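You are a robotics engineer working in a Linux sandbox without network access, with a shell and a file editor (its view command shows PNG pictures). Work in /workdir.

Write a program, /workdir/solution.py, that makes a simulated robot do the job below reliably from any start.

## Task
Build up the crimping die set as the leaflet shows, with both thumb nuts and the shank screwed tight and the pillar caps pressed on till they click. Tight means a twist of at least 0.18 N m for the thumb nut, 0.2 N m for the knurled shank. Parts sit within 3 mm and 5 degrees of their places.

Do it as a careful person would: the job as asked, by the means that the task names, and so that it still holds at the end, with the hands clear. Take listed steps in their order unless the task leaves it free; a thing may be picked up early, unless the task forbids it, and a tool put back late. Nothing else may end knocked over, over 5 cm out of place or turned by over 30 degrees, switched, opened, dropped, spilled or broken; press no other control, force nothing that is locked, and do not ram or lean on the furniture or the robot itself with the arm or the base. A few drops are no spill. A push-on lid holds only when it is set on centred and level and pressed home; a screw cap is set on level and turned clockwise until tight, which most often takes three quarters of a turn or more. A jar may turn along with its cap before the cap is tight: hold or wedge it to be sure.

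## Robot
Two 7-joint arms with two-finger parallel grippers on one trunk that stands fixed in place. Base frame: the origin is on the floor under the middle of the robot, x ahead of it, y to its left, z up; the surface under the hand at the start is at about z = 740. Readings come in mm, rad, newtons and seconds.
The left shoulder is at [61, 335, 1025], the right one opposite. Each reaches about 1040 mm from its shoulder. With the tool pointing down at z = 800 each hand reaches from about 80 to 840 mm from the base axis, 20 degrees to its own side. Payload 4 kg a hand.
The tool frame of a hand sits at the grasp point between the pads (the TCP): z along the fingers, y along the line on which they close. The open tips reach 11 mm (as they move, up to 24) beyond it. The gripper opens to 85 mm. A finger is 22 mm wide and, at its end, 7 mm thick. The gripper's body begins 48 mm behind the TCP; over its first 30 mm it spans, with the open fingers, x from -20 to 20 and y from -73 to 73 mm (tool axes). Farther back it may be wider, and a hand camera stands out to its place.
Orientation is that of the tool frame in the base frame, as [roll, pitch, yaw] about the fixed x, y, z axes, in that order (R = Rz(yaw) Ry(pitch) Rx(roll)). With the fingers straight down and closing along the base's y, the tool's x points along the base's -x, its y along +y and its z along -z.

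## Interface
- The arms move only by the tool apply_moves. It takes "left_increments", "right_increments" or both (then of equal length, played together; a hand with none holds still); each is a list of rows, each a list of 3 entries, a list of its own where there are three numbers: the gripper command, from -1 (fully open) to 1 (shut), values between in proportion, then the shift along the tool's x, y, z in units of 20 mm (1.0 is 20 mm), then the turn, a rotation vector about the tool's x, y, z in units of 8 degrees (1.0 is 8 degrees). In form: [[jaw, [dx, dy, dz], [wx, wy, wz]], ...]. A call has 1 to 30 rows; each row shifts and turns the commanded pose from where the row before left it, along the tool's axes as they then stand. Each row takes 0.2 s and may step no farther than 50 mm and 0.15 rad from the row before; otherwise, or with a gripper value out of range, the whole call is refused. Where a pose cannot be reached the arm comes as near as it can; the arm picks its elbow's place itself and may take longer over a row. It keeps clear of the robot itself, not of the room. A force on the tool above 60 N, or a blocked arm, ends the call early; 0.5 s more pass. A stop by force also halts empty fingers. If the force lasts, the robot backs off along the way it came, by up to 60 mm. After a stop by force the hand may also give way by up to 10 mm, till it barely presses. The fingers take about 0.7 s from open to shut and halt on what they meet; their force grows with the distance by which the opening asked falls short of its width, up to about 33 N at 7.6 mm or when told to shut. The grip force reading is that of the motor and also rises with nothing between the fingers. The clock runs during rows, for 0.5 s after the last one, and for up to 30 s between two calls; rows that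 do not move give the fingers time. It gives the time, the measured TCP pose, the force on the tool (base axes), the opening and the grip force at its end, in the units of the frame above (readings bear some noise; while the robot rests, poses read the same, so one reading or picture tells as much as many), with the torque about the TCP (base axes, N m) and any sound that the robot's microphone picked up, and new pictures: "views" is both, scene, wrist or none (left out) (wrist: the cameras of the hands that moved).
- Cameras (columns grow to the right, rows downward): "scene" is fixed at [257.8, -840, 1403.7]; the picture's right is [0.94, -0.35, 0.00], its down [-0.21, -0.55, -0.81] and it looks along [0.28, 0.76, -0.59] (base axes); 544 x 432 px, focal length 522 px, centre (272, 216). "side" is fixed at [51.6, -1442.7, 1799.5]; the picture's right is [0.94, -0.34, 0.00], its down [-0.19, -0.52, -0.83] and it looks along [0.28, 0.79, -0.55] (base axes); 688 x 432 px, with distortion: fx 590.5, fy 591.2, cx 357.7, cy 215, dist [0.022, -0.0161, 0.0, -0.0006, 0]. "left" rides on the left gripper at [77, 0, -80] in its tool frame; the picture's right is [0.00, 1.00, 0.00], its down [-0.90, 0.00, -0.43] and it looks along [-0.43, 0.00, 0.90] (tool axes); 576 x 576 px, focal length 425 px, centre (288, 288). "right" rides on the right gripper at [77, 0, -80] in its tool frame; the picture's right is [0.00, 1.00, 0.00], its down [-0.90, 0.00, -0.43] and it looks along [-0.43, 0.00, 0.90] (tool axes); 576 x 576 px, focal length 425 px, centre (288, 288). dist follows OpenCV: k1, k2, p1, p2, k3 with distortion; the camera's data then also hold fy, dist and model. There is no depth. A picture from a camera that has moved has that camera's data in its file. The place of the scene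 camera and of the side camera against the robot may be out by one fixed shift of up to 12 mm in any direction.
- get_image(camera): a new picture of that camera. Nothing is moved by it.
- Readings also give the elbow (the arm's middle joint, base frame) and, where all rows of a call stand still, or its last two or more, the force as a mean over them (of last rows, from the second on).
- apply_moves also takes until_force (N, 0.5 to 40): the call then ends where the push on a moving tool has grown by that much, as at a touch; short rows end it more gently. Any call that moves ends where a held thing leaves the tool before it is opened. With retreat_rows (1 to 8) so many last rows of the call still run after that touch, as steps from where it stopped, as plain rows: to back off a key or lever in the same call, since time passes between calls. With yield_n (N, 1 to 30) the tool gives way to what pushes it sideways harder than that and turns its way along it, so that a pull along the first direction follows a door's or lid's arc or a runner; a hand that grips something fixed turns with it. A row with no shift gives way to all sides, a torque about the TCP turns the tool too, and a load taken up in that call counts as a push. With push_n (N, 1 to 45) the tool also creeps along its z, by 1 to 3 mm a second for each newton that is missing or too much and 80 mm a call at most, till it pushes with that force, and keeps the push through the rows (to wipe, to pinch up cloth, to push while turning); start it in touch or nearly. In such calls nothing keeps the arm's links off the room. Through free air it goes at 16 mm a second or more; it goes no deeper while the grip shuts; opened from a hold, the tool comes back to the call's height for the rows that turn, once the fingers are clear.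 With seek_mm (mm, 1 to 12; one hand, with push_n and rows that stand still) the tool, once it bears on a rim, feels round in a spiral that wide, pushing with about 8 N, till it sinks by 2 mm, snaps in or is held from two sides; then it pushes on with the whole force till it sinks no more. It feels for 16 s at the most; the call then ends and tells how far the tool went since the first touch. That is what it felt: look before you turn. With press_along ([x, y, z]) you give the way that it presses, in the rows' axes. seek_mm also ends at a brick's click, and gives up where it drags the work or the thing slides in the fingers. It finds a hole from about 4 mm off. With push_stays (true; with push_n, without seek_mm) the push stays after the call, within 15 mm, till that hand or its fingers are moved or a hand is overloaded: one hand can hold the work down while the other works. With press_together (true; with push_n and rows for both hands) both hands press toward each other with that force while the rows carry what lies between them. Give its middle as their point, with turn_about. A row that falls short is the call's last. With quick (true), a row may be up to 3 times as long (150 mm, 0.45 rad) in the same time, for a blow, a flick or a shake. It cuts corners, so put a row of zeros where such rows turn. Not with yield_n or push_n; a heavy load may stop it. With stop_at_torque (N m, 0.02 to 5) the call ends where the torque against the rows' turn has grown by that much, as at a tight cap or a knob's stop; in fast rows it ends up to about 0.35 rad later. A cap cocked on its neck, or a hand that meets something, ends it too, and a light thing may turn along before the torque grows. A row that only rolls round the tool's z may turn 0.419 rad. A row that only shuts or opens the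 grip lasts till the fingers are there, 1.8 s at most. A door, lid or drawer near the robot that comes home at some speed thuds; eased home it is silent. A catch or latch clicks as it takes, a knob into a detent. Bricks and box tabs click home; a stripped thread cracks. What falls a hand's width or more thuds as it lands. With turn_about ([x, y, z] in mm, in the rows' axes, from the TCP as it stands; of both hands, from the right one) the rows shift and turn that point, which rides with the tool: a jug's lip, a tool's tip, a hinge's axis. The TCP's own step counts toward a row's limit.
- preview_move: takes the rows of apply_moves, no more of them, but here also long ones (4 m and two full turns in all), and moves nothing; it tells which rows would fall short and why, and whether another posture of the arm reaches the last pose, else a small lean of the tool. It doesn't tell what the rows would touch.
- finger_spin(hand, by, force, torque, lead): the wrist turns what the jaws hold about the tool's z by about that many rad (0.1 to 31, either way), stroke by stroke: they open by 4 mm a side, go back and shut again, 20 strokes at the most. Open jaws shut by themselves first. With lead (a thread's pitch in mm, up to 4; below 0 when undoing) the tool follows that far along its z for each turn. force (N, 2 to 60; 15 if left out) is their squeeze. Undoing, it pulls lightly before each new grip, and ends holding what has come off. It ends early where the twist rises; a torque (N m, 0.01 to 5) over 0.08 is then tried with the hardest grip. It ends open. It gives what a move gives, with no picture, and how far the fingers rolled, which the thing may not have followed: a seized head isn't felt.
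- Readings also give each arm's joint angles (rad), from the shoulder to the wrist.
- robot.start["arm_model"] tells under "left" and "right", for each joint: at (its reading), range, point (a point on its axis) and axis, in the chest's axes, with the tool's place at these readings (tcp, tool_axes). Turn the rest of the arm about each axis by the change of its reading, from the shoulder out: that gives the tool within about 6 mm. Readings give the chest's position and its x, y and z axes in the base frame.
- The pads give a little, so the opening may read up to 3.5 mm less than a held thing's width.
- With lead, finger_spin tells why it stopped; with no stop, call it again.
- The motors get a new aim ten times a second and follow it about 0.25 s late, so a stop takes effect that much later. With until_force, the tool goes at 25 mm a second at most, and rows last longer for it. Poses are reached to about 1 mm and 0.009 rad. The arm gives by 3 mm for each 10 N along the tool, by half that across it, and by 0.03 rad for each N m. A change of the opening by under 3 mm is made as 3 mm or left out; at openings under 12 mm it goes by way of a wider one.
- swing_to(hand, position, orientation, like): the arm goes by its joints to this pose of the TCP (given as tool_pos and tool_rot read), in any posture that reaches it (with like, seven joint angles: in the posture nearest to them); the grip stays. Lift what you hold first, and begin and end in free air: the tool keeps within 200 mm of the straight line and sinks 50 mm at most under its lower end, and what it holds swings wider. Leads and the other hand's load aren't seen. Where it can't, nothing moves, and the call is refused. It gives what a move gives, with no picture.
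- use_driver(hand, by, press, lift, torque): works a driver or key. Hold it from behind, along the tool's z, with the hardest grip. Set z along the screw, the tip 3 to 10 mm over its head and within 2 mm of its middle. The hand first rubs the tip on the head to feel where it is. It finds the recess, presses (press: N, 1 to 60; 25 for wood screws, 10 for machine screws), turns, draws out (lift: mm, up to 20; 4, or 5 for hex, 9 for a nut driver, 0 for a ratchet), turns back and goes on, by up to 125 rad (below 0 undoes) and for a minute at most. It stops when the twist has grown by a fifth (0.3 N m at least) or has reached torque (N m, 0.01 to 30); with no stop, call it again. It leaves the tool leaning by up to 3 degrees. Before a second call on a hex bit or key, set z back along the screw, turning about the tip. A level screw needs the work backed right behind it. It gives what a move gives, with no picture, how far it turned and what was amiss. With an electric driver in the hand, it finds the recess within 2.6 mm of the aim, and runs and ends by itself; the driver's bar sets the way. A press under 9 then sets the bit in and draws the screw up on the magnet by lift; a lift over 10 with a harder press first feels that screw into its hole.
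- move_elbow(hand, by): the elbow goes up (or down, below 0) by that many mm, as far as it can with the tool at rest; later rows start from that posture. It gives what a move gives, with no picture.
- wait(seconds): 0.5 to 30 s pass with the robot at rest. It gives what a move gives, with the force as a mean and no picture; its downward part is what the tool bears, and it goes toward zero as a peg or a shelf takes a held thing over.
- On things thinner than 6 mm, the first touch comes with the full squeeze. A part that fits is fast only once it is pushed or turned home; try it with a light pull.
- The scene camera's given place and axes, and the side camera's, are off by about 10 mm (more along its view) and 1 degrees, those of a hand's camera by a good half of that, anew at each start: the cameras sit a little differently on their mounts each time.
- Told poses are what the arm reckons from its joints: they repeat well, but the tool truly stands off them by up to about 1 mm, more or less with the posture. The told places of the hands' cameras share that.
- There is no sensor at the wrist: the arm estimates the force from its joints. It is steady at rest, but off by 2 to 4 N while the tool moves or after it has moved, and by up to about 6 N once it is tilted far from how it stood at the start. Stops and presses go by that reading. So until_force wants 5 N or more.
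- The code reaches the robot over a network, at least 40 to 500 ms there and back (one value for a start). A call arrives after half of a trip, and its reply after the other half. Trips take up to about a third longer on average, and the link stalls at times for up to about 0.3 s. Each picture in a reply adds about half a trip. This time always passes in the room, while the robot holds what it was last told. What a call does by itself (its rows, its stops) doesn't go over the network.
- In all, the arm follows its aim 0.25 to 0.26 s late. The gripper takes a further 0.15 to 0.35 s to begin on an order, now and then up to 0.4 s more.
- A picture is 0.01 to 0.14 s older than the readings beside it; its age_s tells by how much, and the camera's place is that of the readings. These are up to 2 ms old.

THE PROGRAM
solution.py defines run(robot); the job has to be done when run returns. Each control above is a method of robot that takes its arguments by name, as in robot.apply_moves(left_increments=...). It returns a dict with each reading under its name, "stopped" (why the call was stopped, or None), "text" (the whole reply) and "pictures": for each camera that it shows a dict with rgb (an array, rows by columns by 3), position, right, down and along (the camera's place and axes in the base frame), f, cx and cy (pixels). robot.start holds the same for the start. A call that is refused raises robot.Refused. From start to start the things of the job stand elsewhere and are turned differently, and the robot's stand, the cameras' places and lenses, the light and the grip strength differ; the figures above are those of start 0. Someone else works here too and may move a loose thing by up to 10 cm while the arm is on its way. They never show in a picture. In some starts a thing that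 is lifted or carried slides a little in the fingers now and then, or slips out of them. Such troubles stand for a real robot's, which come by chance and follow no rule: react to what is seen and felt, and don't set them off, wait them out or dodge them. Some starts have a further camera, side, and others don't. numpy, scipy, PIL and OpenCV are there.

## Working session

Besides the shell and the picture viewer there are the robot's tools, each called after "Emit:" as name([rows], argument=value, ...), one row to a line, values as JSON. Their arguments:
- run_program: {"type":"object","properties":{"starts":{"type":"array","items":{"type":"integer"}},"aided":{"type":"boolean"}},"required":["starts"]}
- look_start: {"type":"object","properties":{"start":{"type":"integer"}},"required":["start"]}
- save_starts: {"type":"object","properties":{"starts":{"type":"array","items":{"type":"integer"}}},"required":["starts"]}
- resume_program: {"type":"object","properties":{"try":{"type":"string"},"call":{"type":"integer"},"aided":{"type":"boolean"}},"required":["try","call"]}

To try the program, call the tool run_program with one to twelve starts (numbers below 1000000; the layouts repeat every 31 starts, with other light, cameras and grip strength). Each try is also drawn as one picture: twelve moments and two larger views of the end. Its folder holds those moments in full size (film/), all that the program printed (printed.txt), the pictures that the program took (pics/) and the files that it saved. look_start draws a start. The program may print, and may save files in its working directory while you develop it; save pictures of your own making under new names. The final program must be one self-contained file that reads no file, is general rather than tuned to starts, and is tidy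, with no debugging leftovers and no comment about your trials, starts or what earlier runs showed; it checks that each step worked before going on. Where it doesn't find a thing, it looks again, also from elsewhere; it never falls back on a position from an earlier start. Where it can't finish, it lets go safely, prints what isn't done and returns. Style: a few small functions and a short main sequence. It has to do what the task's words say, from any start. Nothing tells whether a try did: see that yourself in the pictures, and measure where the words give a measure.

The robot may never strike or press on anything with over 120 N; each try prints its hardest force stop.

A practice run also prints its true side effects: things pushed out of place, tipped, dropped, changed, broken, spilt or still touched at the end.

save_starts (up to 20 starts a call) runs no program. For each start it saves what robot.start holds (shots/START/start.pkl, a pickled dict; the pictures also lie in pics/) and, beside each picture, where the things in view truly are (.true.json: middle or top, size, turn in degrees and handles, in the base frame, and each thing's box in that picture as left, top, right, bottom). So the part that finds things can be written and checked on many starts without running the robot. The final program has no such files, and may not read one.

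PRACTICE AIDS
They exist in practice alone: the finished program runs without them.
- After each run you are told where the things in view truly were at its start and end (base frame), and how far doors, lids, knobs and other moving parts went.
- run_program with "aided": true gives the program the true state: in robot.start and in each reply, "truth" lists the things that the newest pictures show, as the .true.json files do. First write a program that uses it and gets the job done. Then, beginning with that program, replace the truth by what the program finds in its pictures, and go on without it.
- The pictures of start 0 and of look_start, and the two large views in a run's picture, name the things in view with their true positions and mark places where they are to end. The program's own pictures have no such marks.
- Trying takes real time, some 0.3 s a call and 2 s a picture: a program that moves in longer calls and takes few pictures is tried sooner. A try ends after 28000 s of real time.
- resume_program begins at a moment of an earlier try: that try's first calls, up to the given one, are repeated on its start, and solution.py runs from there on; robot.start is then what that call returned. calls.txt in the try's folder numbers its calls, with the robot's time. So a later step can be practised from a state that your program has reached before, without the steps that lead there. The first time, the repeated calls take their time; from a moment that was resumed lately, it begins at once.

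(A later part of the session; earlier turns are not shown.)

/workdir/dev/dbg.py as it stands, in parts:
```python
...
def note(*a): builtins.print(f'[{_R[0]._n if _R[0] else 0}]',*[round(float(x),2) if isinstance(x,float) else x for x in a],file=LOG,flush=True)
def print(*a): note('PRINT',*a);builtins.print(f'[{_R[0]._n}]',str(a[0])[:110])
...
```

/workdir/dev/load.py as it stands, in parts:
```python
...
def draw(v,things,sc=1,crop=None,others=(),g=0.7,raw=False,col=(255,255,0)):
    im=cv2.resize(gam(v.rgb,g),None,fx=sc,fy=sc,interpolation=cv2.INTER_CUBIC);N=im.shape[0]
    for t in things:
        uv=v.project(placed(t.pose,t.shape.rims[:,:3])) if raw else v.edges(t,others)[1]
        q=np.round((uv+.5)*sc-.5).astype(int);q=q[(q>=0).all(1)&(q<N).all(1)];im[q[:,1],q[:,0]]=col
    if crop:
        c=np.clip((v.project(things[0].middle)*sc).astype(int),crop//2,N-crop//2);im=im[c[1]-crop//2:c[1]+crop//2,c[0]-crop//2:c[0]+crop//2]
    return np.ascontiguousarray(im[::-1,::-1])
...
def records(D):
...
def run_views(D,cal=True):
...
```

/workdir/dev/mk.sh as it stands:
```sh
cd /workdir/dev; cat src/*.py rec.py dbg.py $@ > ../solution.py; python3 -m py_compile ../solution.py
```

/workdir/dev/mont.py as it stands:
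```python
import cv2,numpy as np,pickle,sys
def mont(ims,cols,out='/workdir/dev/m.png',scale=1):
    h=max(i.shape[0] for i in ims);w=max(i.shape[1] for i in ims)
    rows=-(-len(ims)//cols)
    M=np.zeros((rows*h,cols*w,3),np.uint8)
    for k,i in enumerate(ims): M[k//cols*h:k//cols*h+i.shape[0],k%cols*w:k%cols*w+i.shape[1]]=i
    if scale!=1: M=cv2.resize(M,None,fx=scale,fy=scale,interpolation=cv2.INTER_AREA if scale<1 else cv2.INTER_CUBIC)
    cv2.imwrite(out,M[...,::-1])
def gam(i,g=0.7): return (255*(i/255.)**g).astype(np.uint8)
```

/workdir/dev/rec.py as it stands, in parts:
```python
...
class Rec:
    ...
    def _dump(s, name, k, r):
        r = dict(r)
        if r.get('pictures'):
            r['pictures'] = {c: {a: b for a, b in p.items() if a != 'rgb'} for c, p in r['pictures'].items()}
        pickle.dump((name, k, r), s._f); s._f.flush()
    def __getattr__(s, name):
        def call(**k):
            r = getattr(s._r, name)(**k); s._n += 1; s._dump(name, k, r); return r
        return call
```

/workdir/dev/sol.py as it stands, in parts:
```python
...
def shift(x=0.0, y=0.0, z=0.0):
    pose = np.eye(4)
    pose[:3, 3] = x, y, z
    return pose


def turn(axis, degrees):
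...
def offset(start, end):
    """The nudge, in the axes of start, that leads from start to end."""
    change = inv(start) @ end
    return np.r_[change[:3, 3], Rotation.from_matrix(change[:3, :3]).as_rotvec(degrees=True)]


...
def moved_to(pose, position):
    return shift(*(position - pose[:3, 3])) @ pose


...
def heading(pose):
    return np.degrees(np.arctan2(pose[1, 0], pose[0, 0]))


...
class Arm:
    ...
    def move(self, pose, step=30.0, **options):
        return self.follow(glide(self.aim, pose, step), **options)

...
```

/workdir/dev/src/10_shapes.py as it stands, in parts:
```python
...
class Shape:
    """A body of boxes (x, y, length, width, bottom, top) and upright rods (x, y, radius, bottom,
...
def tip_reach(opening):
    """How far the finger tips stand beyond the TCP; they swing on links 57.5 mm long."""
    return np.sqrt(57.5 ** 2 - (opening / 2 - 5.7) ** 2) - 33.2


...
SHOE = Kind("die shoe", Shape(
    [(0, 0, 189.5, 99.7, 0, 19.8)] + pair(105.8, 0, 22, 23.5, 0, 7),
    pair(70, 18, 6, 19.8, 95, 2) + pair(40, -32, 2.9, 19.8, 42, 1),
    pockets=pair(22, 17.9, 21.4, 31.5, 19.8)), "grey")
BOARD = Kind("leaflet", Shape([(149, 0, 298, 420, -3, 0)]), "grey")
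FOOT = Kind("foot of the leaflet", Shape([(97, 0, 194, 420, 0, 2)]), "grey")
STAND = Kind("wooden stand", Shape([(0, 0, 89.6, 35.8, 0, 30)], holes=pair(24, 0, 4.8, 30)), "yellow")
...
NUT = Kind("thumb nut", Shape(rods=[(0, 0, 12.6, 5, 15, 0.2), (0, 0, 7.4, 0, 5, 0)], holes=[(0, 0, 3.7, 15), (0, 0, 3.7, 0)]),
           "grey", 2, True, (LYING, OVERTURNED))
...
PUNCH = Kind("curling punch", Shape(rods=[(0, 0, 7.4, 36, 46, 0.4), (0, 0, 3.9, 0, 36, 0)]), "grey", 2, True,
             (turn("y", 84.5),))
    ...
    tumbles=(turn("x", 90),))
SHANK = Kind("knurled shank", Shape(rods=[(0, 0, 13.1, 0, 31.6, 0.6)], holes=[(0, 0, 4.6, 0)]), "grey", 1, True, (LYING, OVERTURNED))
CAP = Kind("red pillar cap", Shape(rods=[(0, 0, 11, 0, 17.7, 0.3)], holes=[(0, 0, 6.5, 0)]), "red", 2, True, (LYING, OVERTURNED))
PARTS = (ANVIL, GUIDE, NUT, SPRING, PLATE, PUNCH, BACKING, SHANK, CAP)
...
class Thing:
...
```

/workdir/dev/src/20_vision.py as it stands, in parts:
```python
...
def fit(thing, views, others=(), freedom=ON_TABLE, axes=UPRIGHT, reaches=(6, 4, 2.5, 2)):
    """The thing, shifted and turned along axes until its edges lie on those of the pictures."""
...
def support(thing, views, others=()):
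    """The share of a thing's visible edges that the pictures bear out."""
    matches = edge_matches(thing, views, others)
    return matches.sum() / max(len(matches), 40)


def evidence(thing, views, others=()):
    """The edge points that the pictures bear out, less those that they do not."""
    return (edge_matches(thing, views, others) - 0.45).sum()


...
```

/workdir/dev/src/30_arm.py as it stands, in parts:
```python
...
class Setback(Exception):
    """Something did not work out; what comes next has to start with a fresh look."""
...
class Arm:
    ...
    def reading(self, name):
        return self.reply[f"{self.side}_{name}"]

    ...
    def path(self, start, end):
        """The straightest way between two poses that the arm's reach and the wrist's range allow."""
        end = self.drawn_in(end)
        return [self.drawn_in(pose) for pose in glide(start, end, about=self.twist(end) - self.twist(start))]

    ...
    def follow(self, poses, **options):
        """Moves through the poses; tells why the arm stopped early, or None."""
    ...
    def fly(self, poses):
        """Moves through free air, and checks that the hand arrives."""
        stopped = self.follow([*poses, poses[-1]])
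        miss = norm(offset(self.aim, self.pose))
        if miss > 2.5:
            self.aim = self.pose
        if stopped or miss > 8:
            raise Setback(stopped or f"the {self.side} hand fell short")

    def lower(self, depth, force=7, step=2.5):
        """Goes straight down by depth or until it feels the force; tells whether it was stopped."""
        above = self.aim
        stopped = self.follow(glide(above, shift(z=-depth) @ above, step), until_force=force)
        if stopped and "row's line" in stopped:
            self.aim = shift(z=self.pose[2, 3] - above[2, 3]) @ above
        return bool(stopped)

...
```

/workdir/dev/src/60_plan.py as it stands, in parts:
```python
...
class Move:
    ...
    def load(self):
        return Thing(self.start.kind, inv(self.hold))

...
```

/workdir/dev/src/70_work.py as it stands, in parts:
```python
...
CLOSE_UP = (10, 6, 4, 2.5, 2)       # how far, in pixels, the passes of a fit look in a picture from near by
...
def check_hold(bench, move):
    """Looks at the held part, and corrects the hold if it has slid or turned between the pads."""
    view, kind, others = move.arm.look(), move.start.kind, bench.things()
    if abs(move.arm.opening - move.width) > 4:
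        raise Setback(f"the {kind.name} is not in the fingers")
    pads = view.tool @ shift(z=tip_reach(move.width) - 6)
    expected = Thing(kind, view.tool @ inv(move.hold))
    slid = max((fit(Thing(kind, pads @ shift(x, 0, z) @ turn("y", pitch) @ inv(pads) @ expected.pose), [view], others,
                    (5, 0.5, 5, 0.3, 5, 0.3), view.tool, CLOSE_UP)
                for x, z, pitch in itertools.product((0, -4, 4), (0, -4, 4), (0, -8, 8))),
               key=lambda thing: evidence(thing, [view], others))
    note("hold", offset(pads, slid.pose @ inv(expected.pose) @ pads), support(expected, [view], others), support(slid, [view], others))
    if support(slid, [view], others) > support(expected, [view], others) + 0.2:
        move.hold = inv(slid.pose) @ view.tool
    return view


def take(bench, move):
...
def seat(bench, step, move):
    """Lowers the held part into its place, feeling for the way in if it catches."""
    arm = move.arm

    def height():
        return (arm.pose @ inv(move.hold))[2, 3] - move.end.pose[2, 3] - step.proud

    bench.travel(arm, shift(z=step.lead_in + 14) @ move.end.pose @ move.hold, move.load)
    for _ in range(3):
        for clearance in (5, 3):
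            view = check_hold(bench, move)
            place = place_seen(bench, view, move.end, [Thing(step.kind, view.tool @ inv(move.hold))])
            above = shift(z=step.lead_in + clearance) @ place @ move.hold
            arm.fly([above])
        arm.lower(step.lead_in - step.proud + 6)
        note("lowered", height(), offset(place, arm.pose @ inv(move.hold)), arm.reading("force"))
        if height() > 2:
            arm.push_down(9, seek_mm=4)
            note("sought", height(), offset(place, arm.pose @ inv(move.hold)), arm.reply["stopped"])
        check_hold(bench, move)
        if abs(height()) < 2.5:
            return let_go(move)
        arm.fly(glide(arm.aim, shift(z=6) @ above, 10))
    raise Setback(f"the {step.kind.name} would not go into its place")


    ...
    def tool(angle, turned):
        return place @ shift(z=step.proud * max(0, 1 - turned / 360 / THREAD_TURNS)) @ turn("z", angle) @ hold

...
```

```bash
cd /workdir; cut -c1-190 runs/016_start18/log.txt; ls runs/016_start4 | head -20; ls runs/016_start4/pics | wc -l
```

```text
[25] cal right [-1.59 -1.61 -0.07 -0.25  0.23 -0.29] [717.37  49.67 740.01 -90.  ]
[44] cal left [ 2.74 -2.56 -3.98 -0.21  0.28  0.58] [716.91  49.44 740.01 -90.07]
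[84] SURVEY 56 s cap[591, -214, 749] cap[726, -325, 749] punch[790, -420, 763] backP[717, -184, 745] spring[808, 121, 763] stand[822, -170, 755] punch[819, -36, 763] puncP[558, 21, 763] anvi
[85] == MOVE anvil[729, 451, 751] -> anvil[735, 71, 763] FIT left tilt 10 twist 2 -73 spare 14 cpu 0
[89] sighted [ 0.05 -0.13 -1.15] 0.81 w 43.2 0.0
[94] sighted [-0.01  0.87 -0.67] 0.73 w 29.9 35.9
[97] hold [ 0.96 -0.09 -1.09  0.01 -0.83 -0.01] 0.8 0.84
[100] hold [ 0.85 -0.31 -0.92 -0.   -0.88 -0.01] 0.79 0.85
[102] lowered 0.01 [-0.46  0.8   0.01 -0.11 -0.12 -0.02] [-1.8, -1.8, 1.9]
[104] hold [ 1.38  0.   -1.7  -0.   -0.08  0.  ] 0.73 0.8
[109] confirm [ 0.17 -0.11 -1.09 -0.01  0.07  0.23] 0.81
[112] == MOVE anvil[618, 137, 751] -> anvil[735, 27, 763] FIT left tilt 20 twist -97 -74 spare 14 cpu 0
[116] sighted [-0.22  0.36 -0.27] 0.76 w 43.2 0.1
[121] sighted [ 0.79 -0.22  0.17] 0.79 w 29.9 36.6
[124] hold [-0.17 -0.11  0.95 -0.02  0.11  0.03] 0.7 0.85
[127] hold [ 0.4   0.26 -0.18 -0.02 -0.2   0.04] 0.8 0.85
[129] lowered -0.2 [-0.05 -0.62 -0.2   0.12  0.    0.12] [-3.4, -2.6, 2.6]
[131] hold [ 0.75  0.33 -0.38 -0.01 -0.66  0.04] 0.71 0.84
[136] confirm [ 0.07  0.18 -0.67  0.    0.06 -0.22] 0.84
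[139] == MOVE guide[471, 300, 745] -> guide[685, 49, 765] FIT left tilt 0 twist 35 -66 spare 14 cpu 0
[143] sighted [ 0.73  0.52 -0.05] 0.91 w 33.9 0.2
[148] sighted [ 0.28 -0.69 -0.28] 0.92 w 20.0 36.0
[151] hold [ 0.62 -0.15 -0.21 -0.02 -0.07  0.04] 0.81 0.95
[154] hold [ 0.89 -0.21  0.04 -0.02 -0.11  0.03] 0.72 0.95
[156] lowered -0.34 [-0.03  0.66 -0.34 -0.15 -0.23 -0.11] [0.6, -0.2, 3.3]
[158] hold [-0.61 -0.03  0.02  0.    0.28 -0.07] 0.76 0.92
[163] confirm [-0.1  -0.67 -0.62  0.02  0.   -0.03] 0.94
[166] == MOVE nut[578, 368, 748] -> nut[685, 89, 778] FIT left tilt 0 twist -4 6 spare 14 cpu 1
[170] sighted [ 0.07  0.49 -0.  ] 0.7 w 39.1 0.1
[175] sighted [ 0.36  0.02 -0.  ] 0.62 w 25.5 35.8
[178] hold [-0.79  0.17  0.52 -0.    0.22 -0.  ] 0.68 0.78
[181] hold [-0.26 -0.1   0.39 -0.    0.71 -0.  ] 0.77 0.79
[183] lowered -0.2 [ 1.45 -0.04  5.8  -0.17 -0.11 -0.22] [0.8, -3.2, 1.0]
[185] hold [ 1.48  0.01 -0.02 -0.    0.88  0.  ] 0.32 0.74
[188] strokes left tilt 0 sweep 120 cpu 2
[277] stroke 5.67 [0.17 0.12 0.16 0.25 0.17 0.08 0.16 0.02 0.   0.09 0.51 0.1 ] 0.12 0.16
[292] stroke 6.0 [ 0.57  0.42  0.15 -0.05  0.04  0.5   0.41  0.24  0.   -0.04  0.42  0.45] 0.12 0.37
[307] stroke 6.33 [-0.02  0.49  0.35  0.24 -0.06  0.22  0.73  0.32  0.12 -0.05  0.47  0.34] 0.12 0.39
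[310] confirm [-0.    0.01 -0.34  0.03 -0.01 -0.  ] 0.79
[313] == MOVE nut[662, 186, 748] -> nut[685, 10, 778] FIT left tilt 0 twist -17 -3 spare 14 cpu 1
[317] sighted [ 0.6   0.36 -0.  ] 0.75 w 39.7 0.0
[322] sighted [ 0.04  2.19 -0.  ] 0.81 w 25.5 36.3
[325] hold [-0.85 -0.11  0.91  0.   -1.85  0.  ] 0.75 0.76
[328] hold [-0.64 -0.06  0.69 -0.    1.18 -0.  ] 0.74 0.75
[330] lowered -0.2 [ 1.25  0.01  5.8  -0.29  0.   -0.31] [0.0, 0.5, 4.4]
[332] hold [ 0.96 -0.16  0.72  0.   -0.17 -0.  ] 0.24 0.72
[335] strokes left tilt 0 sweep 120 cpu 2
[424] stroke 5.67 [ 0.23  0.16  0.14  0.26  0.17 -0.02  0.03  0.22  0.23  0.16  0.14  0.04] 0.1 0.14
[439] stroke 6.0 [ 0.02  0.18  0.35  0.45  0.38  0.34  0.1  -0.03  0.55  0.18  0.34  0.1 ] 0.1 0.34
[454] stroke 6.33 [ 0.43  0.41  0.06  0.05  0.53  0.22  0.04 -0.05  0.49  0.45  0.33  0.21] 0.1 0.38
[457] confirm [-0.04 -0.08 -0.09 -0.   -0.03  0.  ] 0.78
[460] == MOVE spring[604, 207, 763] -> spring[735, 119, 783] FIT left tilt 10 twist -3 2 spare 14 cpu 2
[464] sighted [ 0.28  0.42 -0.  ] 0.81 w 38.3 0.0
[469] sighted [ 0.8  -1.03  0.  ] 0.83 w 23.2 35.6
[472] hold [-0.8   0.16  1.02 -0.02  0.97  0.  ] 0.8 0.88
[475] hold [-0.73  0.18  1.08 -0.02  0.85 -0.  ] 0.79 0.89
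[478] lowered 0.0 [-0.11 -1.05  0.    0.11  0.    0.03] [-3.5, -4.5, 4.6]
[480] hold [ 0.62  0.31 -0.7   0.02 -1.64  0.  ] 0.65 0.78
[485] confirm [-0.53  0.45 -0.51  0.08 -0.14 -0.01] 0.88
[488] == MOVE spring[808, 121, 763] -> spring[735, -21, 783] FIT left tilt 20 twist 1 -3 spare 14 cpu 1
[492] sighted [0.28 0.25 0.  ] 0.79 w 38.3 0.0
[497] sighted [0.15 1.   0.  ] 0.82 w 24.4 35.9
[500] hold [ 0.28  0.38 -0.37  0.13 -0.38  0.05] 0.75 0.85
[503] hold [ 0.41 -0.11 -0.51  0.09 -0.67  0.03] 0.86 0.9
[506] lowered -0.01 [ 0.8   0.61 -0.01 -0.11 -0.06 -0.21] [-2.2, -0.6, 6.2]
[508] hold [ -0.51   0.19  -2.93  -0.05 -13.26  -0.03] 0.48 0.89
[511] hold [-3.59 -0.35  4.63 -0.04 -0.99 -0.03] 0.66 0.82
[514] hold [ 2.22  0.13  2.09 -0.04 13.07 -0.02] 0.68 0.91
[516] lowered 22.0 [ 0.37  0.6  22.   -0.01 -0.02 -0.21] [-1.4, -2.1, 0.1]
[517] sought 0.67 [-0.67  0.59  0.67  0.31 -0.25 -0.05] stopped in row 25 (left hand): it sank and bears again, or is held from two sides; the commanded pose is now the measured one
[519] hold [ -4.04  -0.34   0.15   0.01 -13.98   0.01] 0.79 0.85
[524] confirm [ 0.25  0.72 -0.52  0.01 -0.05 -0.01] 0.9
[527] == MOVE puncP[558, 21, 763] -> puncP[735, 49, 828] FIT left tilt 20 twist -1 -76 spare 14 cpu 0
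[531] sighted [ 0.92  0.77 -0.14] 0.89 w 58.3 0.0
[536] sighted [ 0.16  0.69 -0.11] 0.91 w 44.1 35.6
[539] hold [ 0.04 -0.03 -0.08  0.14  0.39 -0.12] 0.88 0.93
[542] hold [ 0.26 -0.1  -0.2   0.13  0.2  -0.14] 0.83 0.93
[544] lowered 0.0 [-0.21 -0.05  0.    0.21  0.06 -0.12] [-3.1, -1.4, -1.5]
[546] hold [ 0.08  0.08 -0.22  0.13  0.1  -0.14] 0.88 0.92
[551] confirm [ 0.53  0.13  0.24  0.1  -0.42  0.07] 0.9
[554] == MOVE punch[819, -36, 763] -> punch[735, 71, 806] FIT left tilt 30 twist -5 -82 spare 14 cpu 2
[558] sighted [ 1.15  0.63 -0.  ] 0.79 w 28.4 0.2
[563] sighted [ 0.16  0.87 -0.  ] 0.52 w 14.8 36.0
[566] hold [ 1.46 -0.37 -1.2  -0.01  2.21 -0.01] 0.44 0.85
[569] hold [ 1.    0.37 -1.64 -0.01  1.6  -0.01] 0.7 0.8
[571] lowered 2.01 [-0.76 -0.03  2.01 -0.19  0.21 -0.12] [-3.2, -1.5, 5.7]
[572] sought 1.42 [ 0.47  1.2   1.42 -1.62  0.09  0.86] stopped in row 25 (left hand): it sank and bears again, or is held from two sides; the commanded pose is now the measured one
[574] hold [-0.71 -0.18  0.75 -0.02 -9.08 -0.01] 0.8 0.89
[579] confirm [-0.16 -0.19  0.43  0.06 -0.05  0.01] 0.78
[582] == MOVE punch[790, -420, 763] -> punch[735, 27, 806] FIT right tilt 20 twist 8 53 spare 14 cpu 0
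[586] sighted [ 0.47  0.16 -0.  ] 0.73 w 28.4 0.0
[591] sighted [ 0.12 -0.92  0.  ] 0.6 w 14.8 35.5
[594] hold [-1.44 -0.07  0.04  0.02  5.79  0.  ] 0.63 0.74
[597] hold [ 2.36  0.43 -3.63 -0.04  1.24 -0.01] 0.67 0.81
[599] lowered -0.1 [-1.09 -0.49 -0.1  -0.    0.17  0.04] [-0.9, -1.3, 5.5]
[601] hold [ 0.41 -0.06 -1.38 -0.01  0.01 -0.  ] 0.56 0.77
[606] confirm [-0.16 -0.45 -0.37  0.15 -0.05  0.01] 0.74
[609] == MOVE backP[717, -184, 745] -> backP[735, 49, 834] FIT right tilt 30 twist 57 72 spare 14 cpu 0
[613] sighted [ 0.04 -0.06 -0.33] 0.88 w 43.5 0.0
[618] sighted [ 0.37 -0.58  0.24] 0.89 w 29.9 35.9
[621] hold [ 0.37 -0.18 -0.43 -0.05  0.56  0.05] 0.83 0.94
[624] hold [ 0.5  -0.17 -0.85 -0.06  0.92  0.08] 0.8 0.93
[626] lowered 0.01 [-0.28 -0.42  0.01  0.15  0.11  0.13] [-0.2, -1.5, 5.0]
[628] hold [ 0.35 -0.4  -0.68 -0.07  0.26  0.11] 0.69 0.97
[633] confirm [-0.47 -0.59  0.46  0.07  0.21  0.02] 0.95
[636] == MOVE shank[730, 200, 756] -> shank[735, 49, 855] FIT left tilt 10 twist -37 -8 spare 14 cpu 1
[640] sighted [0.68 0.27 0.  ] 0.63 w 40.3 0.0
[645] sighted [-0.13 -0.06  0.  ] 0.71 w 26.4 36.1
[648] hold [ 2.97  0.27 -3.63  0.03 -5.23  0.  ] 0.64 0.82
[651] hold [ 3.22  0.13 -3.3   0.01 -5.16 -0.  ] 0.75 0.83
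[653] lowered -0.1 [-0.19 -0.35  7.4  -0.11  0.06  0.28] [-2.8, -2.1, 5.1]
[655] hold [ 2.87  0.4  -3.13  0.04 -4.9   0.01] 0.7 0.82
[658] strokes left tilt 8 sweep 105 cpu 1
[755] stroke 5.54 [0.05 0.21 0.14 0.   0.21 0.05 0.15 0.15 0.02 0.22 0.24 0.18] 0.15 0.07
[770] stroke 5.83 [0.16 0.16 0.15 0.09 0.18 0.11 0.32 0.42 0.57 0.37 0.24 0.51] 0.15 0.32
[785] stroke 6.12 [0.34 0.41 0.62 0.36 0.41 0.33 0.51 0.44 0.33 0.61 0.4  0.52] 0.14 0.42
[788] confirm [0.14 0.01 0.34 0.06 0.06 0.  ] 0.69
[791] == MOVE cap[591, -214, 749] -> cap[735, 119, 832] FIT left tilt 20 twist 1 -82 spare 14 cpu 1
[795] sighted [1.49 0.73 0.  ] 0.79 w 35.7 0.1
[800] sighted [ 0.07 -0.2  -0.  ] 0.8 w 21.5 35.7
[803] hold [-0.26 -0.12  1.4   0.01 -3.11  0.01] 0.73 0.84
[806] hold [  5.18   0.    -4.14   0.   -10.59  -0.  ] 0.64 0.81
[808] lowered 0.2 [-0.02  0.56  1.4  -0.16 -0.    0.07] [-1.2, -1.4, 4.0]
[810] hold [  5.61  -0.25  -4.57   0.02 -11.53   0.01] 0.66 0.84
[818] press 20 [-0.16 -0.24  0.76  0.22  0.43 -0.09] stopped in row 12 (left hand): the force on the tool changed by as much as was asked; the commanded pose now lies on the row's line, as f
[823] confirm [ 0.45 -0.15 -0.49  0.01  0.06 -0.  ] 0.64
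[826] == MOVE cap[726, -325, 749] -> cap[735, -21, 832] FIT right tilt 20 twist -1 73 spare 14 cpu 1
[830] sighted [ 0.73 -0.18 -0.  ] 0.83 w 34.8 0.1
[835] sighted [-0.08  0.68 -0.  ] 0.76 w 22.0 35.7
[838] hold [ 3.63  0.03 -3.84 -0.01 -8.94 -0.  ] 0.63 0.79
[841] hold [ 4.07 -0.35 -3.92 -0.01 -9.29 -0.  ] 0.73 0.85
[843] lowered -0.51 [ 0.18  1.    0.69  0.16 -0.11 -0.2 ] [0.8, -0.6, 5.7]
[845] hold [ 0.86 -0.18 -1.53 -0.02 -9.9  -0.01] 0.64 0.87
[853] press 20 [ 0.08  0.71 -1.23 -0.2   0.08 -0.03] stopped in row 10 (right hand): the force on the tool changed by as much as was asked; the commanded pose now lies on the row's line, as 
[854] press 30 [ 0.78  0.31  0.11 -0.17  0.31 -0.2 ] stopped in row 14 (right hand): the force on the tool changed by as much as was asked; the commanded pose now lies on the row's line, as 
[859] confirm [ 0.27  0.11 -1.35 -0.02 -0.02 -0.  ] 0.77
[861] PRINT The die set is built.
cal.pkl
calls.txt
film
film.png
log.txt
pics
printed.txt
rec.pkl
solution.py
states.pkl
394
```

```bash
cd /workdir/dev; cat truths.py | head -30; ls ../shots | head -3; f=$(ls ../shots/*/pics/*left.true.json | head -1); head -c 700 $f; echo; python3 - <<'E'
from load import *
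R=records('../runs/016_start4')
for j in range(200,206):
    n,k,r=R[j]; print(j,n,len(k.get('left_increments',[])),r.get('left_tool_pos'),r.get('left_joint angles'),r.get('stopped'),r['text'][:200] if n=='preview_move' else '')
E
cat tr.py
```

```text
import json,glob,pickle
def truth(s):
    T={}
    for f in glob.glob(f'/workdir/shots/{s}/pics/*.true.json'):
        for t in json.load(open(f))['things']:
            T[(t['name'],tuple(t['centre']))]=t
    return [T[k] for k in sorted(T)]
if __name__=='__main__':
    for s in range(31):
        d=pickle.load(open(f'/workdir/shots/{s}/start.pkl','rb'))
        print('==',s,d['left_tool_pos'],d['right_tool_pos'],d['chest position'],list(d['pictures']), d['pictures']['scene']['position'], [ (round(p['f']),p['rgb'].shape[:2], 'dist' in p) for p in d['pictures'].values()])
        T=truth(s)
        print('  ',len(T),'; '.join(f"{t['name'].split()[-1] if 'plate' not in t['name'] else t['name'][:4]+'P'} {[int(c) for c in t['centre']]} {int(t['yaw'])}" for t in T))
    S={}
    for s in range(31):
        for t in truth(s): S.setdefault(t['name'],set()).add((tuple(t['size']),t['tilt'], tuple(k for k in t)))
    for k in S: print(k,S[k])
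0
1
10
{"time_s": 0.0, "things": [{"name": "brass strip guide", "centre": [682.0, 213.0, 745.0], "size": [110.0, 20.0, 10.0], "yaw": 34.0, "tilt": 0, "foot_top_z": [740.0, 750.0], "box": [299, 330, 355, 398]}, {"name": "punch plate", "centre": [349.0, -336.0, 763.0], "size": [176.0, 44.0, 46.0], "yaw": -85.0, "tilt": 0, "foot_top_z": [740.0, 786.0]}, {"name": "backing plate", "centre": [601.0, -258.0, 745.0], "size": [100.0, 30.0, 10.0], "yaw": 33.0, "tilt": 0, "foot_top_z": [740.0, 750.0]}, {"name": "grooved anvil", "centre": [462.0, -83.0, 751.0], "size": [20.0, 30.0, 23.0], "yaw": -41.0, "tilt": 0, "foot_top_z": [740.0, 763.0], "box": [41, 179, 84, 214]}, {"name": "blue die spring", "centre": [3
200 apply_moves 1 [584.5, 90.3, 804.2] [0.56, 0.859, 0.255, 1.367, -0.25, 0.922, 0.045] None 
201 apply_moves 1 [589.3, 93.5, 809.5] [0.56, 0.855, 0.262, 1.353, -0.243, 0.935, 0.04] None 
202 preview_move 17 None None None every row is in reach
203 apply_moves 1 [589.6, 93.5, 809.5] [0.557, 0.855, 0.26, 1.351, -0.244, 0.937, 0.044] None 
204 apply_moves 15 [590.2, 95.9, 829.7] [0.646, 0.864, 0.445, 1.307, -0.379, 1.051, -0.681] None 
205 apply_moves 20 [418.4, 400.1, 1060.2] [-0.038, 0.134, 0.187, 1.669, -0.03, 1.335, 1.794] None 
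from load import *
def trace(D,side,lo,hi):
    R=records(D);aim=tool_of(R[0][2],side);t=R[0][2]['clock']
    for i,(n,k,r) in enumerate(R):
        if side+'_increments' in k and n=='apply_moves':
            rows=k[side+'_increments']
            for j,d,w in rows: aim=aim@nudge(np.r_[np.array(d)*20,np.array(w)*8])
            T=tool_of(r,side);m=offset(aim,T)
            if lo<=i<hi: print(i,len(rows),f"dt {r['clock']-t:.1f} jaw {rows[0][0]:.2f} w {r[side+'_width']} yaw {heading(T):.0f}",T[:3,3],'miss',T[:3,3]-aim[:3,3],m[3:],r[side+'_force'],(r['stopped'] or '')[:80],[ (a,r[a]) for a in r if not a.startswith(('left_','right_','chest','clock','text','pict','stopped')) and 'joints allow' not in a] or '')
            if r['stopped'] or (norm(m)>3 and len(rows)>7 and len(k)==1) or 'push_n' in k: aim=T
        t=r.get('clock',t)
if __name__=='__main__': trace('../runs/'+sys.argv[1],sys.argv[2],int(sys.argv[3]),int(sys.argv[4]))
```

```bash
cd /workdir/dev; python3 tr.py 016_start4 left 194 207; python3 - <<'E'
from load import *
R=records('../runs/016_start4')
for j in (196,197,198,479):
    n,k,r=R[j]; print(j,{a:b for a,b in k.items() if 'incr' not in a},r['text'][:900].replace('\n',' | '))
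E
```

```text
195 2 dt 2.3 jaw 1.00 w 24.1 yaw -15 [584.5  88.6 815.9] miss [-0.17 -0.52  0.09] [ 0.02 -0.09  0.05] [1.6, 0.1, -0.5]  
196 5 dt 1.9 jaw 1.00 w 24.1 yaw -15 [585.4  89.6 810.8] miss [0.65 0.51 6.99] [ 0.08 -0.09  0.05] [0.4, 1.1, 2.0] stopped in row 5 (left hand): the force on the tool changed by as much as was as 
197 25 dt 18.0 jaw 1.00 w 24.1 yaw -17 [584.5  90.3 804.3] miss [-0.9  0.7 -6.5] [-0.08  1.19  1.44] [-8.1, -3.3, 9.4]  [('the left tool went since the first touch', [-0.4, 0.2, -1.3])]
198 1 dt 1.1 jaw 1.00 w 24.1 yaw -17 [584.5  90.3 804.2] miss [ 0.   0.  -0.1] [0. 0. 0.] [-8.2, -3.4, 9.3]  
200 1 dt 2.9 jaw 0.22 w 33.3 yaw -17 [584.5  90.3 804.2] miss [ 0.   0.  -0.1] [ 0.   -0.11 -0.  ] [1.5, 1.2, 0.6]  
201 1 dt 1.2 jaw 0.22 w 33.7 yaw -16 [589.3  93.5 809.5] miss [ 4.76  3.23 -4.7 ] [ 0.47  0.23 -0.34] [0.0, -2.1, -0.7]  
203 1 dt 4.3 jaw 0.24 w 33.7 yaw -16 [589.6  93.5 809.5] miss [ 5.06  3.23 -4.7 ] [ 0.29  0.23 -0.23] [-0.6, -2.3, 0.0]  
204 15 dt 3.9 jaw 0.24 w 33.3 yaw 30 [590.2  95.9 829.7] miss [ 5.6   5.92 -4.23] [ 0.1  0.4 -0.2] [0.6, 2.4, 0.8]  
205 20 dt 4.9 jaw 0.24 w 33.3 yaw -90 [ 418.4  400.1 1060.2] miss [-1.6   0.12  0.15] [ 0.26  0.11 -0.28] [2.7, -0.2, -0.3]  
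196 {'until_force': 7} clock: 416.6 | left_tool_pos: [585.4, 89.6, 810.8] | left_tool_rot: [3.134, -0.005, -0.265] | left_force: [0.4, 1.1, 2.0] | left_torque: [-0.13, -0.12, -0.1] | left_width: 24.1 | left_grip_force: 39.7 | left_joint angles: [0.572, 0.866, 0.283, 1.332, -0.267, 0.974, 0.028] | left_elbow: [332.8, 161.0, 1295.9] | right_tool_pos: [419.9, -400.2, 1060.3] | right_tool_rot: [-3.14, 0.0, 1.576] | right_force: [-0.3, 1.0, 1.1] | right_torque: [-0.21, 0.06, 0.02] | right_width: 85.1 | right_grip_force: 0.1 | right_joint angles: [-0.108, 0.143, 0.103, 1.656, -0.014, 1.344, 1.789] | right_elbow: [120.0, -341.8, 1441.1] | left joints allow a turn about the tool's z of: [3.84, -3.491] | chest position: [-0.0, -0.1, 1024.7] | chest axes: [[1.0, 0.0, 0.0001], [0.0, 1.0, 0.0], [-0.0001, 0.0, 1.0]] | stopped in row 5 (left hand): the force on the tool changed by as much as was asked; the commanded pose now lies on the row's line, as far along a
197 {'push_n': 9, 'press_along': [-0.003990383440812003, -0.005563118732598785, 0.9999765640003581], 'seek_mm': 4} clock: 434.6 | left_tool_pos: [584.5, 90.3, 804.3] | left_tool_rot: [3.133, -0.026, -0.29] | left_force: [-8.1, -3.3, 9.4] | left_mean force: [1.96, 1.48, 7.41] | left_torque: [-0.23, 0.22, -0.04] | left_width: 24.1 | left_grip_force: 39.3 | left_joint angles: [0.562, 0.859, 0.255, 1.367, -0.25, 0.922, 0.045] | left_elbow: [334.0, 165.1, 1298.0] | right_tool_pos: [419.7, -400.4, 1060.3] | right_tool_rot: [-3.14, 0.0, 1.576] | right_force: [0.5, 0.7, 1.8] | right_mean force: [0.46, 0.68, 1.55] | right_torque: [-0.19, 0.15, 0.01] | right_width: 85.1 | right_grip_force: 0.1 | right_joint angles: [-0.108, 0.143, 0.103, 1.656, -0.014, 1.344, 1.789] | right_elbow: [120.0, -341.8, 1441.1] | left joints allow a turn about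 the tool's z of: [3.84, -3.665] | the left tool went since the first touch: [-0.4, 0.2, -1.3] | chest position: [-0.3, -0.2, 1024.7] | chest axes: [[1.0, 0.0, 0.0004], [0.0, 1.0, 0.0001], [-0.0004, -0.0001, 1.0]]
198 {} clock: 435.7 | left_tool_pos: [584.5, 90.3, 804.2] | left_tool_rot: [3.133, -0.026, -0.29] | left_force: [-8.2, -3.4, 9.3] | left_mean force: [-8.07, -3.29, 9.33] | left_torque: [-0.22, 0.22, -0.05] | left_width: 24.1 | left_grip_force: 39.8 | left_joint angles: [0.56, 0.859, 0.255, 1.367, -0.251, 0.922, 0.045] | left_elbow: [334.0, 165.1, 1298.0] | right_tool_pos: [419.7, -400.4, 1060.3] | right_tool_rot: [-3.14, 0.0, 1.576] | right_force: [0.6, 0.7, 1.7] | right_mean force: [0.56, 0.66, 1.65] | right_torque: [-0.19, 0.16, 0.0] | right_width: 85.1 | right_grip_force: 0.0 | right_joint angles: [-0.108, 0.143, 0.103, 1.656, -0.014, 1.344, 1.789] | right_elbow: [120.0, -341.8, 1441.1] | left joints allow a turn about the tool's z of: [3.84, -3.665] | chest position: [-0.3, -0.2, 1024.7] | chest axes: [[1.0, 0.0, 0.0004], [0.0, 1.0, 0.0001], [-0.0004, -0.0001, 1.0]]
479 {'push_n': 9, 'press_along': [0.004042915516942517, -0.0016469779956560758, 0.9999904711034023], 'seek_mm': 4} clock: 1163.8 | left_tool_pos: [586.1, 9.2, 804.4] | left_tool_rot: [-3.14, -0.019, -0.551] | left_force: [0.4, 1.5, 1.5] | left_mean force: [-0.75, 0.74, 7.57] | left_torque: [-0.23, 0.07, 0.0] | left_width: 24.1 | left_grip_force: 39.9 | left_joint angles: [0.627, 0.939, 0.171, 1.169, -0.159, 1.026, 0.106] | left_elbow: [339.0, 134.9, 1272.1] | right_tool_pos: [420.1, -400.1, 1060.1] | right_tool_rot: [3.141, 0.003, 1.574] | right_force: [1.0, 1.5, 0.2] | right_mean force: [0.56, 1.46, 0.16] | right_torque: [-0.22, 0.21, -0.05] | right_width: 85.1 | right_grip_force: 0.1 | right_joint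 angles: [-0.12, 0.143, 0.084, 1.658, -0.009, 1.34, 1.78] | right_elbow: [118.9, -342.9, 1440.8] | left joints allow a turn about the tool's z of: [3.491, -3.665] | the left tool went since the first touch: [-0.5, 0.0, -0.3] | chest position: [0.1, -0.1, 1024.7] | chest axes: [[1.0, 0.0, 0.0], [0.0, 1.0, 0.0], [0.0, 0.0, 1.0]] | stopped in row 25 (lef
```

```bash
cd /workdir/dev; cat > th.py <<'E'
from load import *
K={k.name:k for k in (SHOE,STAND,BOARD,FOOT,*PARTS)}
def states(D):
    out=[]
    with open(D+'/states.pkl','rb') as f:
        while True:
            try: out.append(pickle.load(f))
            except EOFError: return out
def things(st,*keys): return [Thing(K[n],p) for k in keys for n,p in st[k]]
def view_at(V,call): return max((v for v in V if v.call<=call),key=lambda v:v.call)
E
python3 - <<'E'
from th import *
ims=[]
for D,calls in (('../runs/016_start4',[(937,942,945,CAP),(777,782,785,SHANK)]),('../runs/016_start18',[(830,835,838,CAP)])):
    V=run_views(D);S=states(D)
    for a,b,c,kind in calls:
        st=max((s for s in S if s['n']<=a),key=lambda s:s['n'])
        va,vb,vc=(view_at(V,x) for x in (a,b,c))
        t=min((t for t in things(st,'loose') if t.kind is kind),key=lambda t:norm(t.middle-vb.tool[:3,3]))
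        t=fit(t,[va],reaches=CLOSE_UP);t2=fit(t,[vb],reaches=CLOSE_UP)
        t3=Thing(kind,vc.tool@inv(vb.tool)@t2.pose)
        ims+= [draw(va,[t],3,450),draw(vb,[t2],3,450),draw(vc,[t3],3,450)]
mont(ims,3)
E
```

```text
(no output)
```

View /workdir/dev/m.png

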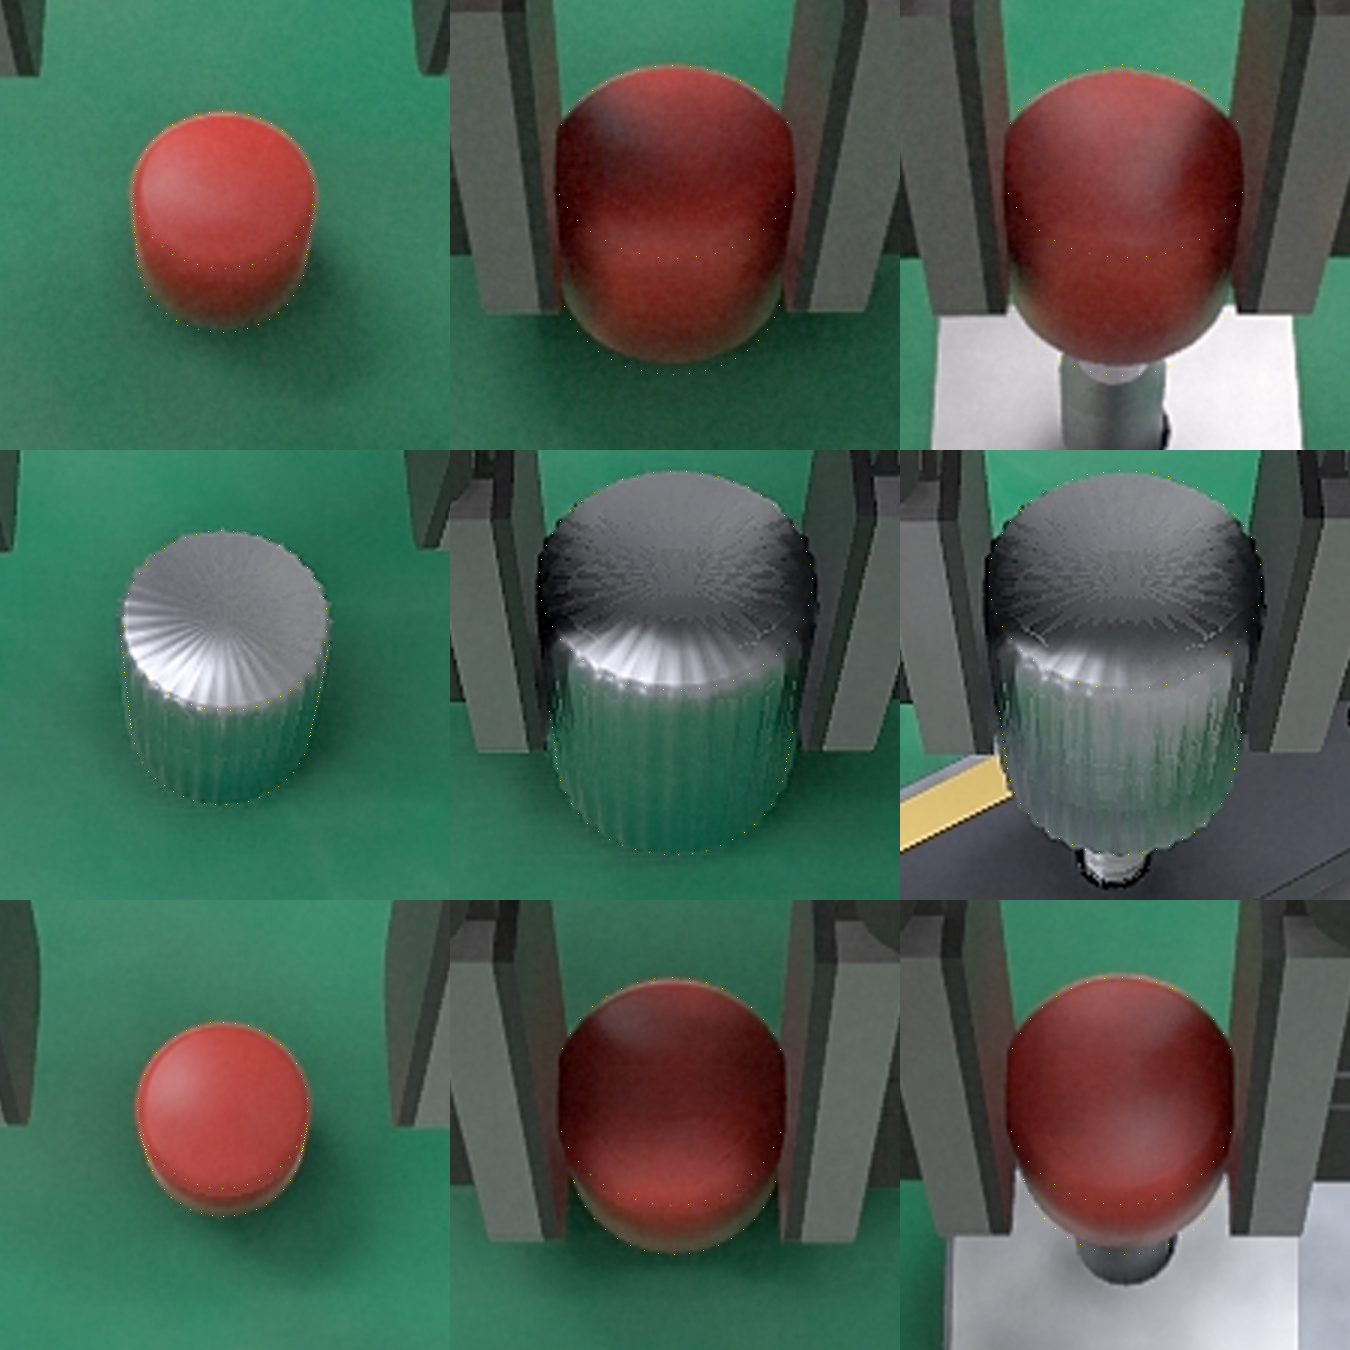

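```bash
cd /workdir/dev; cat > tm.py <<'E'
from th import *
import re
def cases(D,kind):
    V=run_views(D);S=states(D);L=open(D+'/log.txt').read().split('== MOVE')[1:];out=[]
    for seg in L:
        calls=[int(x) for x in re.findall(r'\[(\d+)\] sighted',seg)][:2]+[int(x) for x in re.findall(r'\[(\d+)\] hold',seg)][:1]
        if len(calls)<3: continue
        st=max((s for s in S if s['n']<=calls[0]),key=lambda s:s['n'])
        vs=[view_at(V,x) for x in calls]
        t=min(things(st,'loose'),key=lambda t:norm(t.middle-vs[1].tool[:3,3]))
        if t.kind is kind: out.append((t,vs))
    return out
def score(kind,C,shape):
    kind.shape=shape;r=[]
    for t,(va,vb,vc) in C:
        t1=fit(t,[va],reaches=CLOSE_UP);t2=fit(t1,[vb],reaches=CLOSE_UP)
        t3=fit(Thing(kind,vc.tool@inv(vb.tool)@t2.pose),[vc],reaches=(3,2))
        r.append((support(t1,[va]),support(t2,[vb]),support(t3,[vc]),*( (x.middle-t.middle)@vb.tool[:3,0] for x in (t1,t2))))
    return np.array(r)
def tune(kind,make,p,Ds):
    C=sum((cases(D,kind) for D in Ds),[]);p=np.array(p,float)
    f=lambda p:score(kind,C,make(*p))[:,:3].mean()
    best=f(p);print(kind.name,len(C),p,best,score(kind,C,make(*p)).mean(0))
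    for st in (0.4,0.2,0.2,0.1):
        for i in range(len(p)):
            for s in (st,-st):
                while True:
                    q=p.copy();q[i]+=s;v=f(q)
                    if v>best+0.002: best,p=v,q
                    else: break
    print('  ->',p,best,score(kind,C,make(*p)).mean(0),score(kind,C,make(*p)).std(0))
if __name__=='__main__':
    Ds=['../runs/016_start4','../runs/016_start18']
    tune(CAP,lambda r,lo,hi,b:Shape(rods=[(0,0,r,lo,hi,b)],holes=[(0,0,6.5,lo)]),(11,0,17.7,.3),Ds)
    tune(SHANK,lambda r,lo,hi,b:Shape(rods=[(0,0,r,lo,hi,b)],holes=[(0,0,4.6,lo)]),(13.1,0,31.6,.6),Ds)
    tune(PUNCH,lambda r,lo,hi,b:Shape(rods=[(0,0,r,lo,hi,b),(0,0,3.9,0,lo,0)]),(7.4,36,46,.4),Ds)
    tune(NUT,lambda r,lo,hi,b,h:Shape(rods=[(0,0,r,lo,hi,b),(0,0,7.4,0,lo,0)],holes=[(0,0,h,hi)]),(12.6,5,15,.2,3.7),Ds)
E
python3 tm.py
```

```text
red pillar cap 5 [11.   0.  17.7  0.3] 0.678360102762458 [ 0.8   0.63  0.61 -0.38 -0.34]
  -> [10.8  1.  17.7  0.3] 0.7513818090897767 [ 0.74  0.76  0.76 -0.36 -0.23] [0.04 0.05 0.07 0.68 0.71]
knurled shank 2 [13.1  0.  31.6  0.6] 0.6922494242727173 [ 0.65  0.67  0.75 -0.36 -0.47]
  -> [13.1  0.  32.   0.6] 0.7007106981481844 [ 0.66  0.69  0.75 -0.15 -0.14] [0.02 0.04 0.   0.37 0.1 ]
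curling punch 4 [ 7.4 36.  46.   0.4] 0.7431150616232164 [ 0.73  0.68  0.82 -0.43 -0.66]
  -> [ 7.4 36.  45.6  0.4] 0.7510403054218071 [ 0.74  0.69  0.82 -0.55 -0.8 ] [0.11 0.13 0.07 0.28 0.21]
thumb nut 4 [12.6  5.  15.   0.2  3.7] 0.7660658988042032 [ 0.79  0.73  0.79 -0.   -0.26]
  -> [12.6  5.4 15.   0.2  3.7] 0.7694191205619515 [ 0.8   0.72  0.79 -0.01 -0.26] [0.06 0.06 0.01 0.47 0.42]
```

```bash
cd /workdir/dev; python3 - <<'E'
import re
def sub(f,a,b):
    s=open(f).read(); assert s.count(a)==1,(f,a,s.count(a)); open(f,'w').write(s.replace(a,b))
sub('src/10_shapes.py','Shape(rods=[(0, 0, 11, 0, 17.7, 0.3)], holes=[(0, 0, 6.5, 0)])','Shape(rods=[(0, 0, 10.9, 1.1, 17.7, 0.4), (0, 0, 9.8, 0, 1.1, 0)], holes=[(0, 0, 6.5, 0)])')
sub('src/10_shapes.py','(0, 0, 13.1, 0, 31.6, 0.6)','(0, 0, 13.1, 0, 31.9, 0.6)')
sub('src/30_arm.py','''        stopped = self.follow([*poses, poses[-1]])
        miss = norm(offset(self.aim, self.pose))
        if miss > 2.5:
            self.aim = self.pose
        if stopped or miss > 8:
            raise Setback(stopped or f"the {self.side} hand fell short")
''','''        for way in (poses, poses[-1:]):
            if stopped := self.follow([*way, way[-1]]):
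                raise Setback(stopped)
            miss = norm(offset(self.aim, self.pose))
            if miss < 2.5:
                return
            note("miss", miss)
            self.aim = self.pose
        if miss > 8:
            raise Setback(f"the {self.side} hand fell short")
''')
s=open('src/70_work.py').read()
a=s.index('    pads = view.tool @ shift(z=tip_reach'); b=s.index('    return view\n')
s=s[:a]+'''    pads = view.tool @ shift(z=tip_reach(move.width) - 6)
    expected = Thing(kind, view.tool @ inv(move.hold))
    level = turn("z", heading(view.tool @ turn("z", 90)) - 90)
    slid = max((fit(Thing(kind, shift(z=-drop) @ pads @ turn("y", pitch) @ inv(pads) @ expected.pose), [view], others,
                    (0.1, 0.5, 5, 0.1, 0.1, 0.1) if kind.round else (1, 0.5, 5, 0.1, 5, 0.3), level, CLOSE_UP)
                for drop, pitch in itertools.product((0, 3, 6), (0,) if kind.round else (0, -8, 8))),
               key=lambda thing: evidence(thing, [view], others))
    note("hold", offset(moved_to(level, expected.middle), slid.pose @ inv(expected.pose) @ moved_to(level, expected.middle)), support(expected, [view], others), support(slid, [view], others), truth_of(expected, level), move.arm.opening)
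    if support(slid, [view], others) > support(expected, [view], others) + 0.2 and np.abs(slid.points - expected.points).max() > 1.5:
        note("SLID")
        move.hold = inv(slid.pose) @ view.tool
'''+s[b:]
s=s.replace('''        arm.lower(step.lead_in - step.proud + 6)
        note("lowered", height(), offset(place, arm.pose @ inv(move.hold)), arm.reading("force"))
        if height() > 2:''','''        for force in (7, 10):
            if height() > 2:
                arm.lower(height() + force / 2, force)
                note("lowered", height(), offset(place, arm.pose @ inv(move.hold)), arm.reading("force"))
        if height() > 2:''')
open('src/70_work.py','w').write(s)
sub('rec.py',"s._n += 1; s._dump(name, k, r); return r","s._n += 1; s._dump(name, k, r); s.last = r; return r")
open('dbg.py','a').write('''def truth_of(thing,level):
    T=_R[0].last.get('truth')
    if isinstance(T,dict): T=T.get('things',T)
    try:
        t=min((t for t in T if t['name']==thing.kind.name),key=lambda t:norm(t['centre']-thing.middle))
        return f"TRUE {((t['centre']-thing.middle)@level[:3,:3]).round(1)} tilt {t['tilt']}"
    except Exception as e: return ''
''')
E
cat > ed.py <<'E'
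def sub(f,a,b):
    f='/workdir/dev/'+f;s=open(f).read(); assert s.count(a)==1,(f,a,s.count(a)); open(f,'w').write(s.replace(a,b))
def between(f,a,b,new):
    f='/workdir/dev/'+f;s=open(f).read(); i=s.index(a); j=s.index(b,i+1) if b else len(s); open(f,'w').write(s[:i]+new+s[j:])
E
sh mk.sh; python3 - <<'E'
import pickle,glob
import sys;sys.path.insert(0,'/workdir/dev')
from load import *
for D in sorted(glob.glob('/workdir/runs/00[1-9]*'))[:30]:
    try: R=records(D)
    except Exception: continue
    x=[r['truth'] for n,k,r in R if 'truth' in r]
    if x: print(D,type(x[-1]),str(x[-1])[:300]);break
E
```

```text
/workdir/runs/008_start0 <class 'list'> [{'name': 'brass strip guide', 'centre': [584.0, -100.0, 765.0], 'size': [110.0, 20.0, 10.0], 'yaw': 90.0, 'tilt': 0, 'foot_top_z': [760.0, 770.0]}, {'name': 'punch plate', 'centre': [634.0, -100.0, 828.0], 'size': [176.0, 44.0, 46.0], 'yaw': -90.0, 'tilt': 0, 'foot_top_z': [805.0, 851.0]}, {'name':
```

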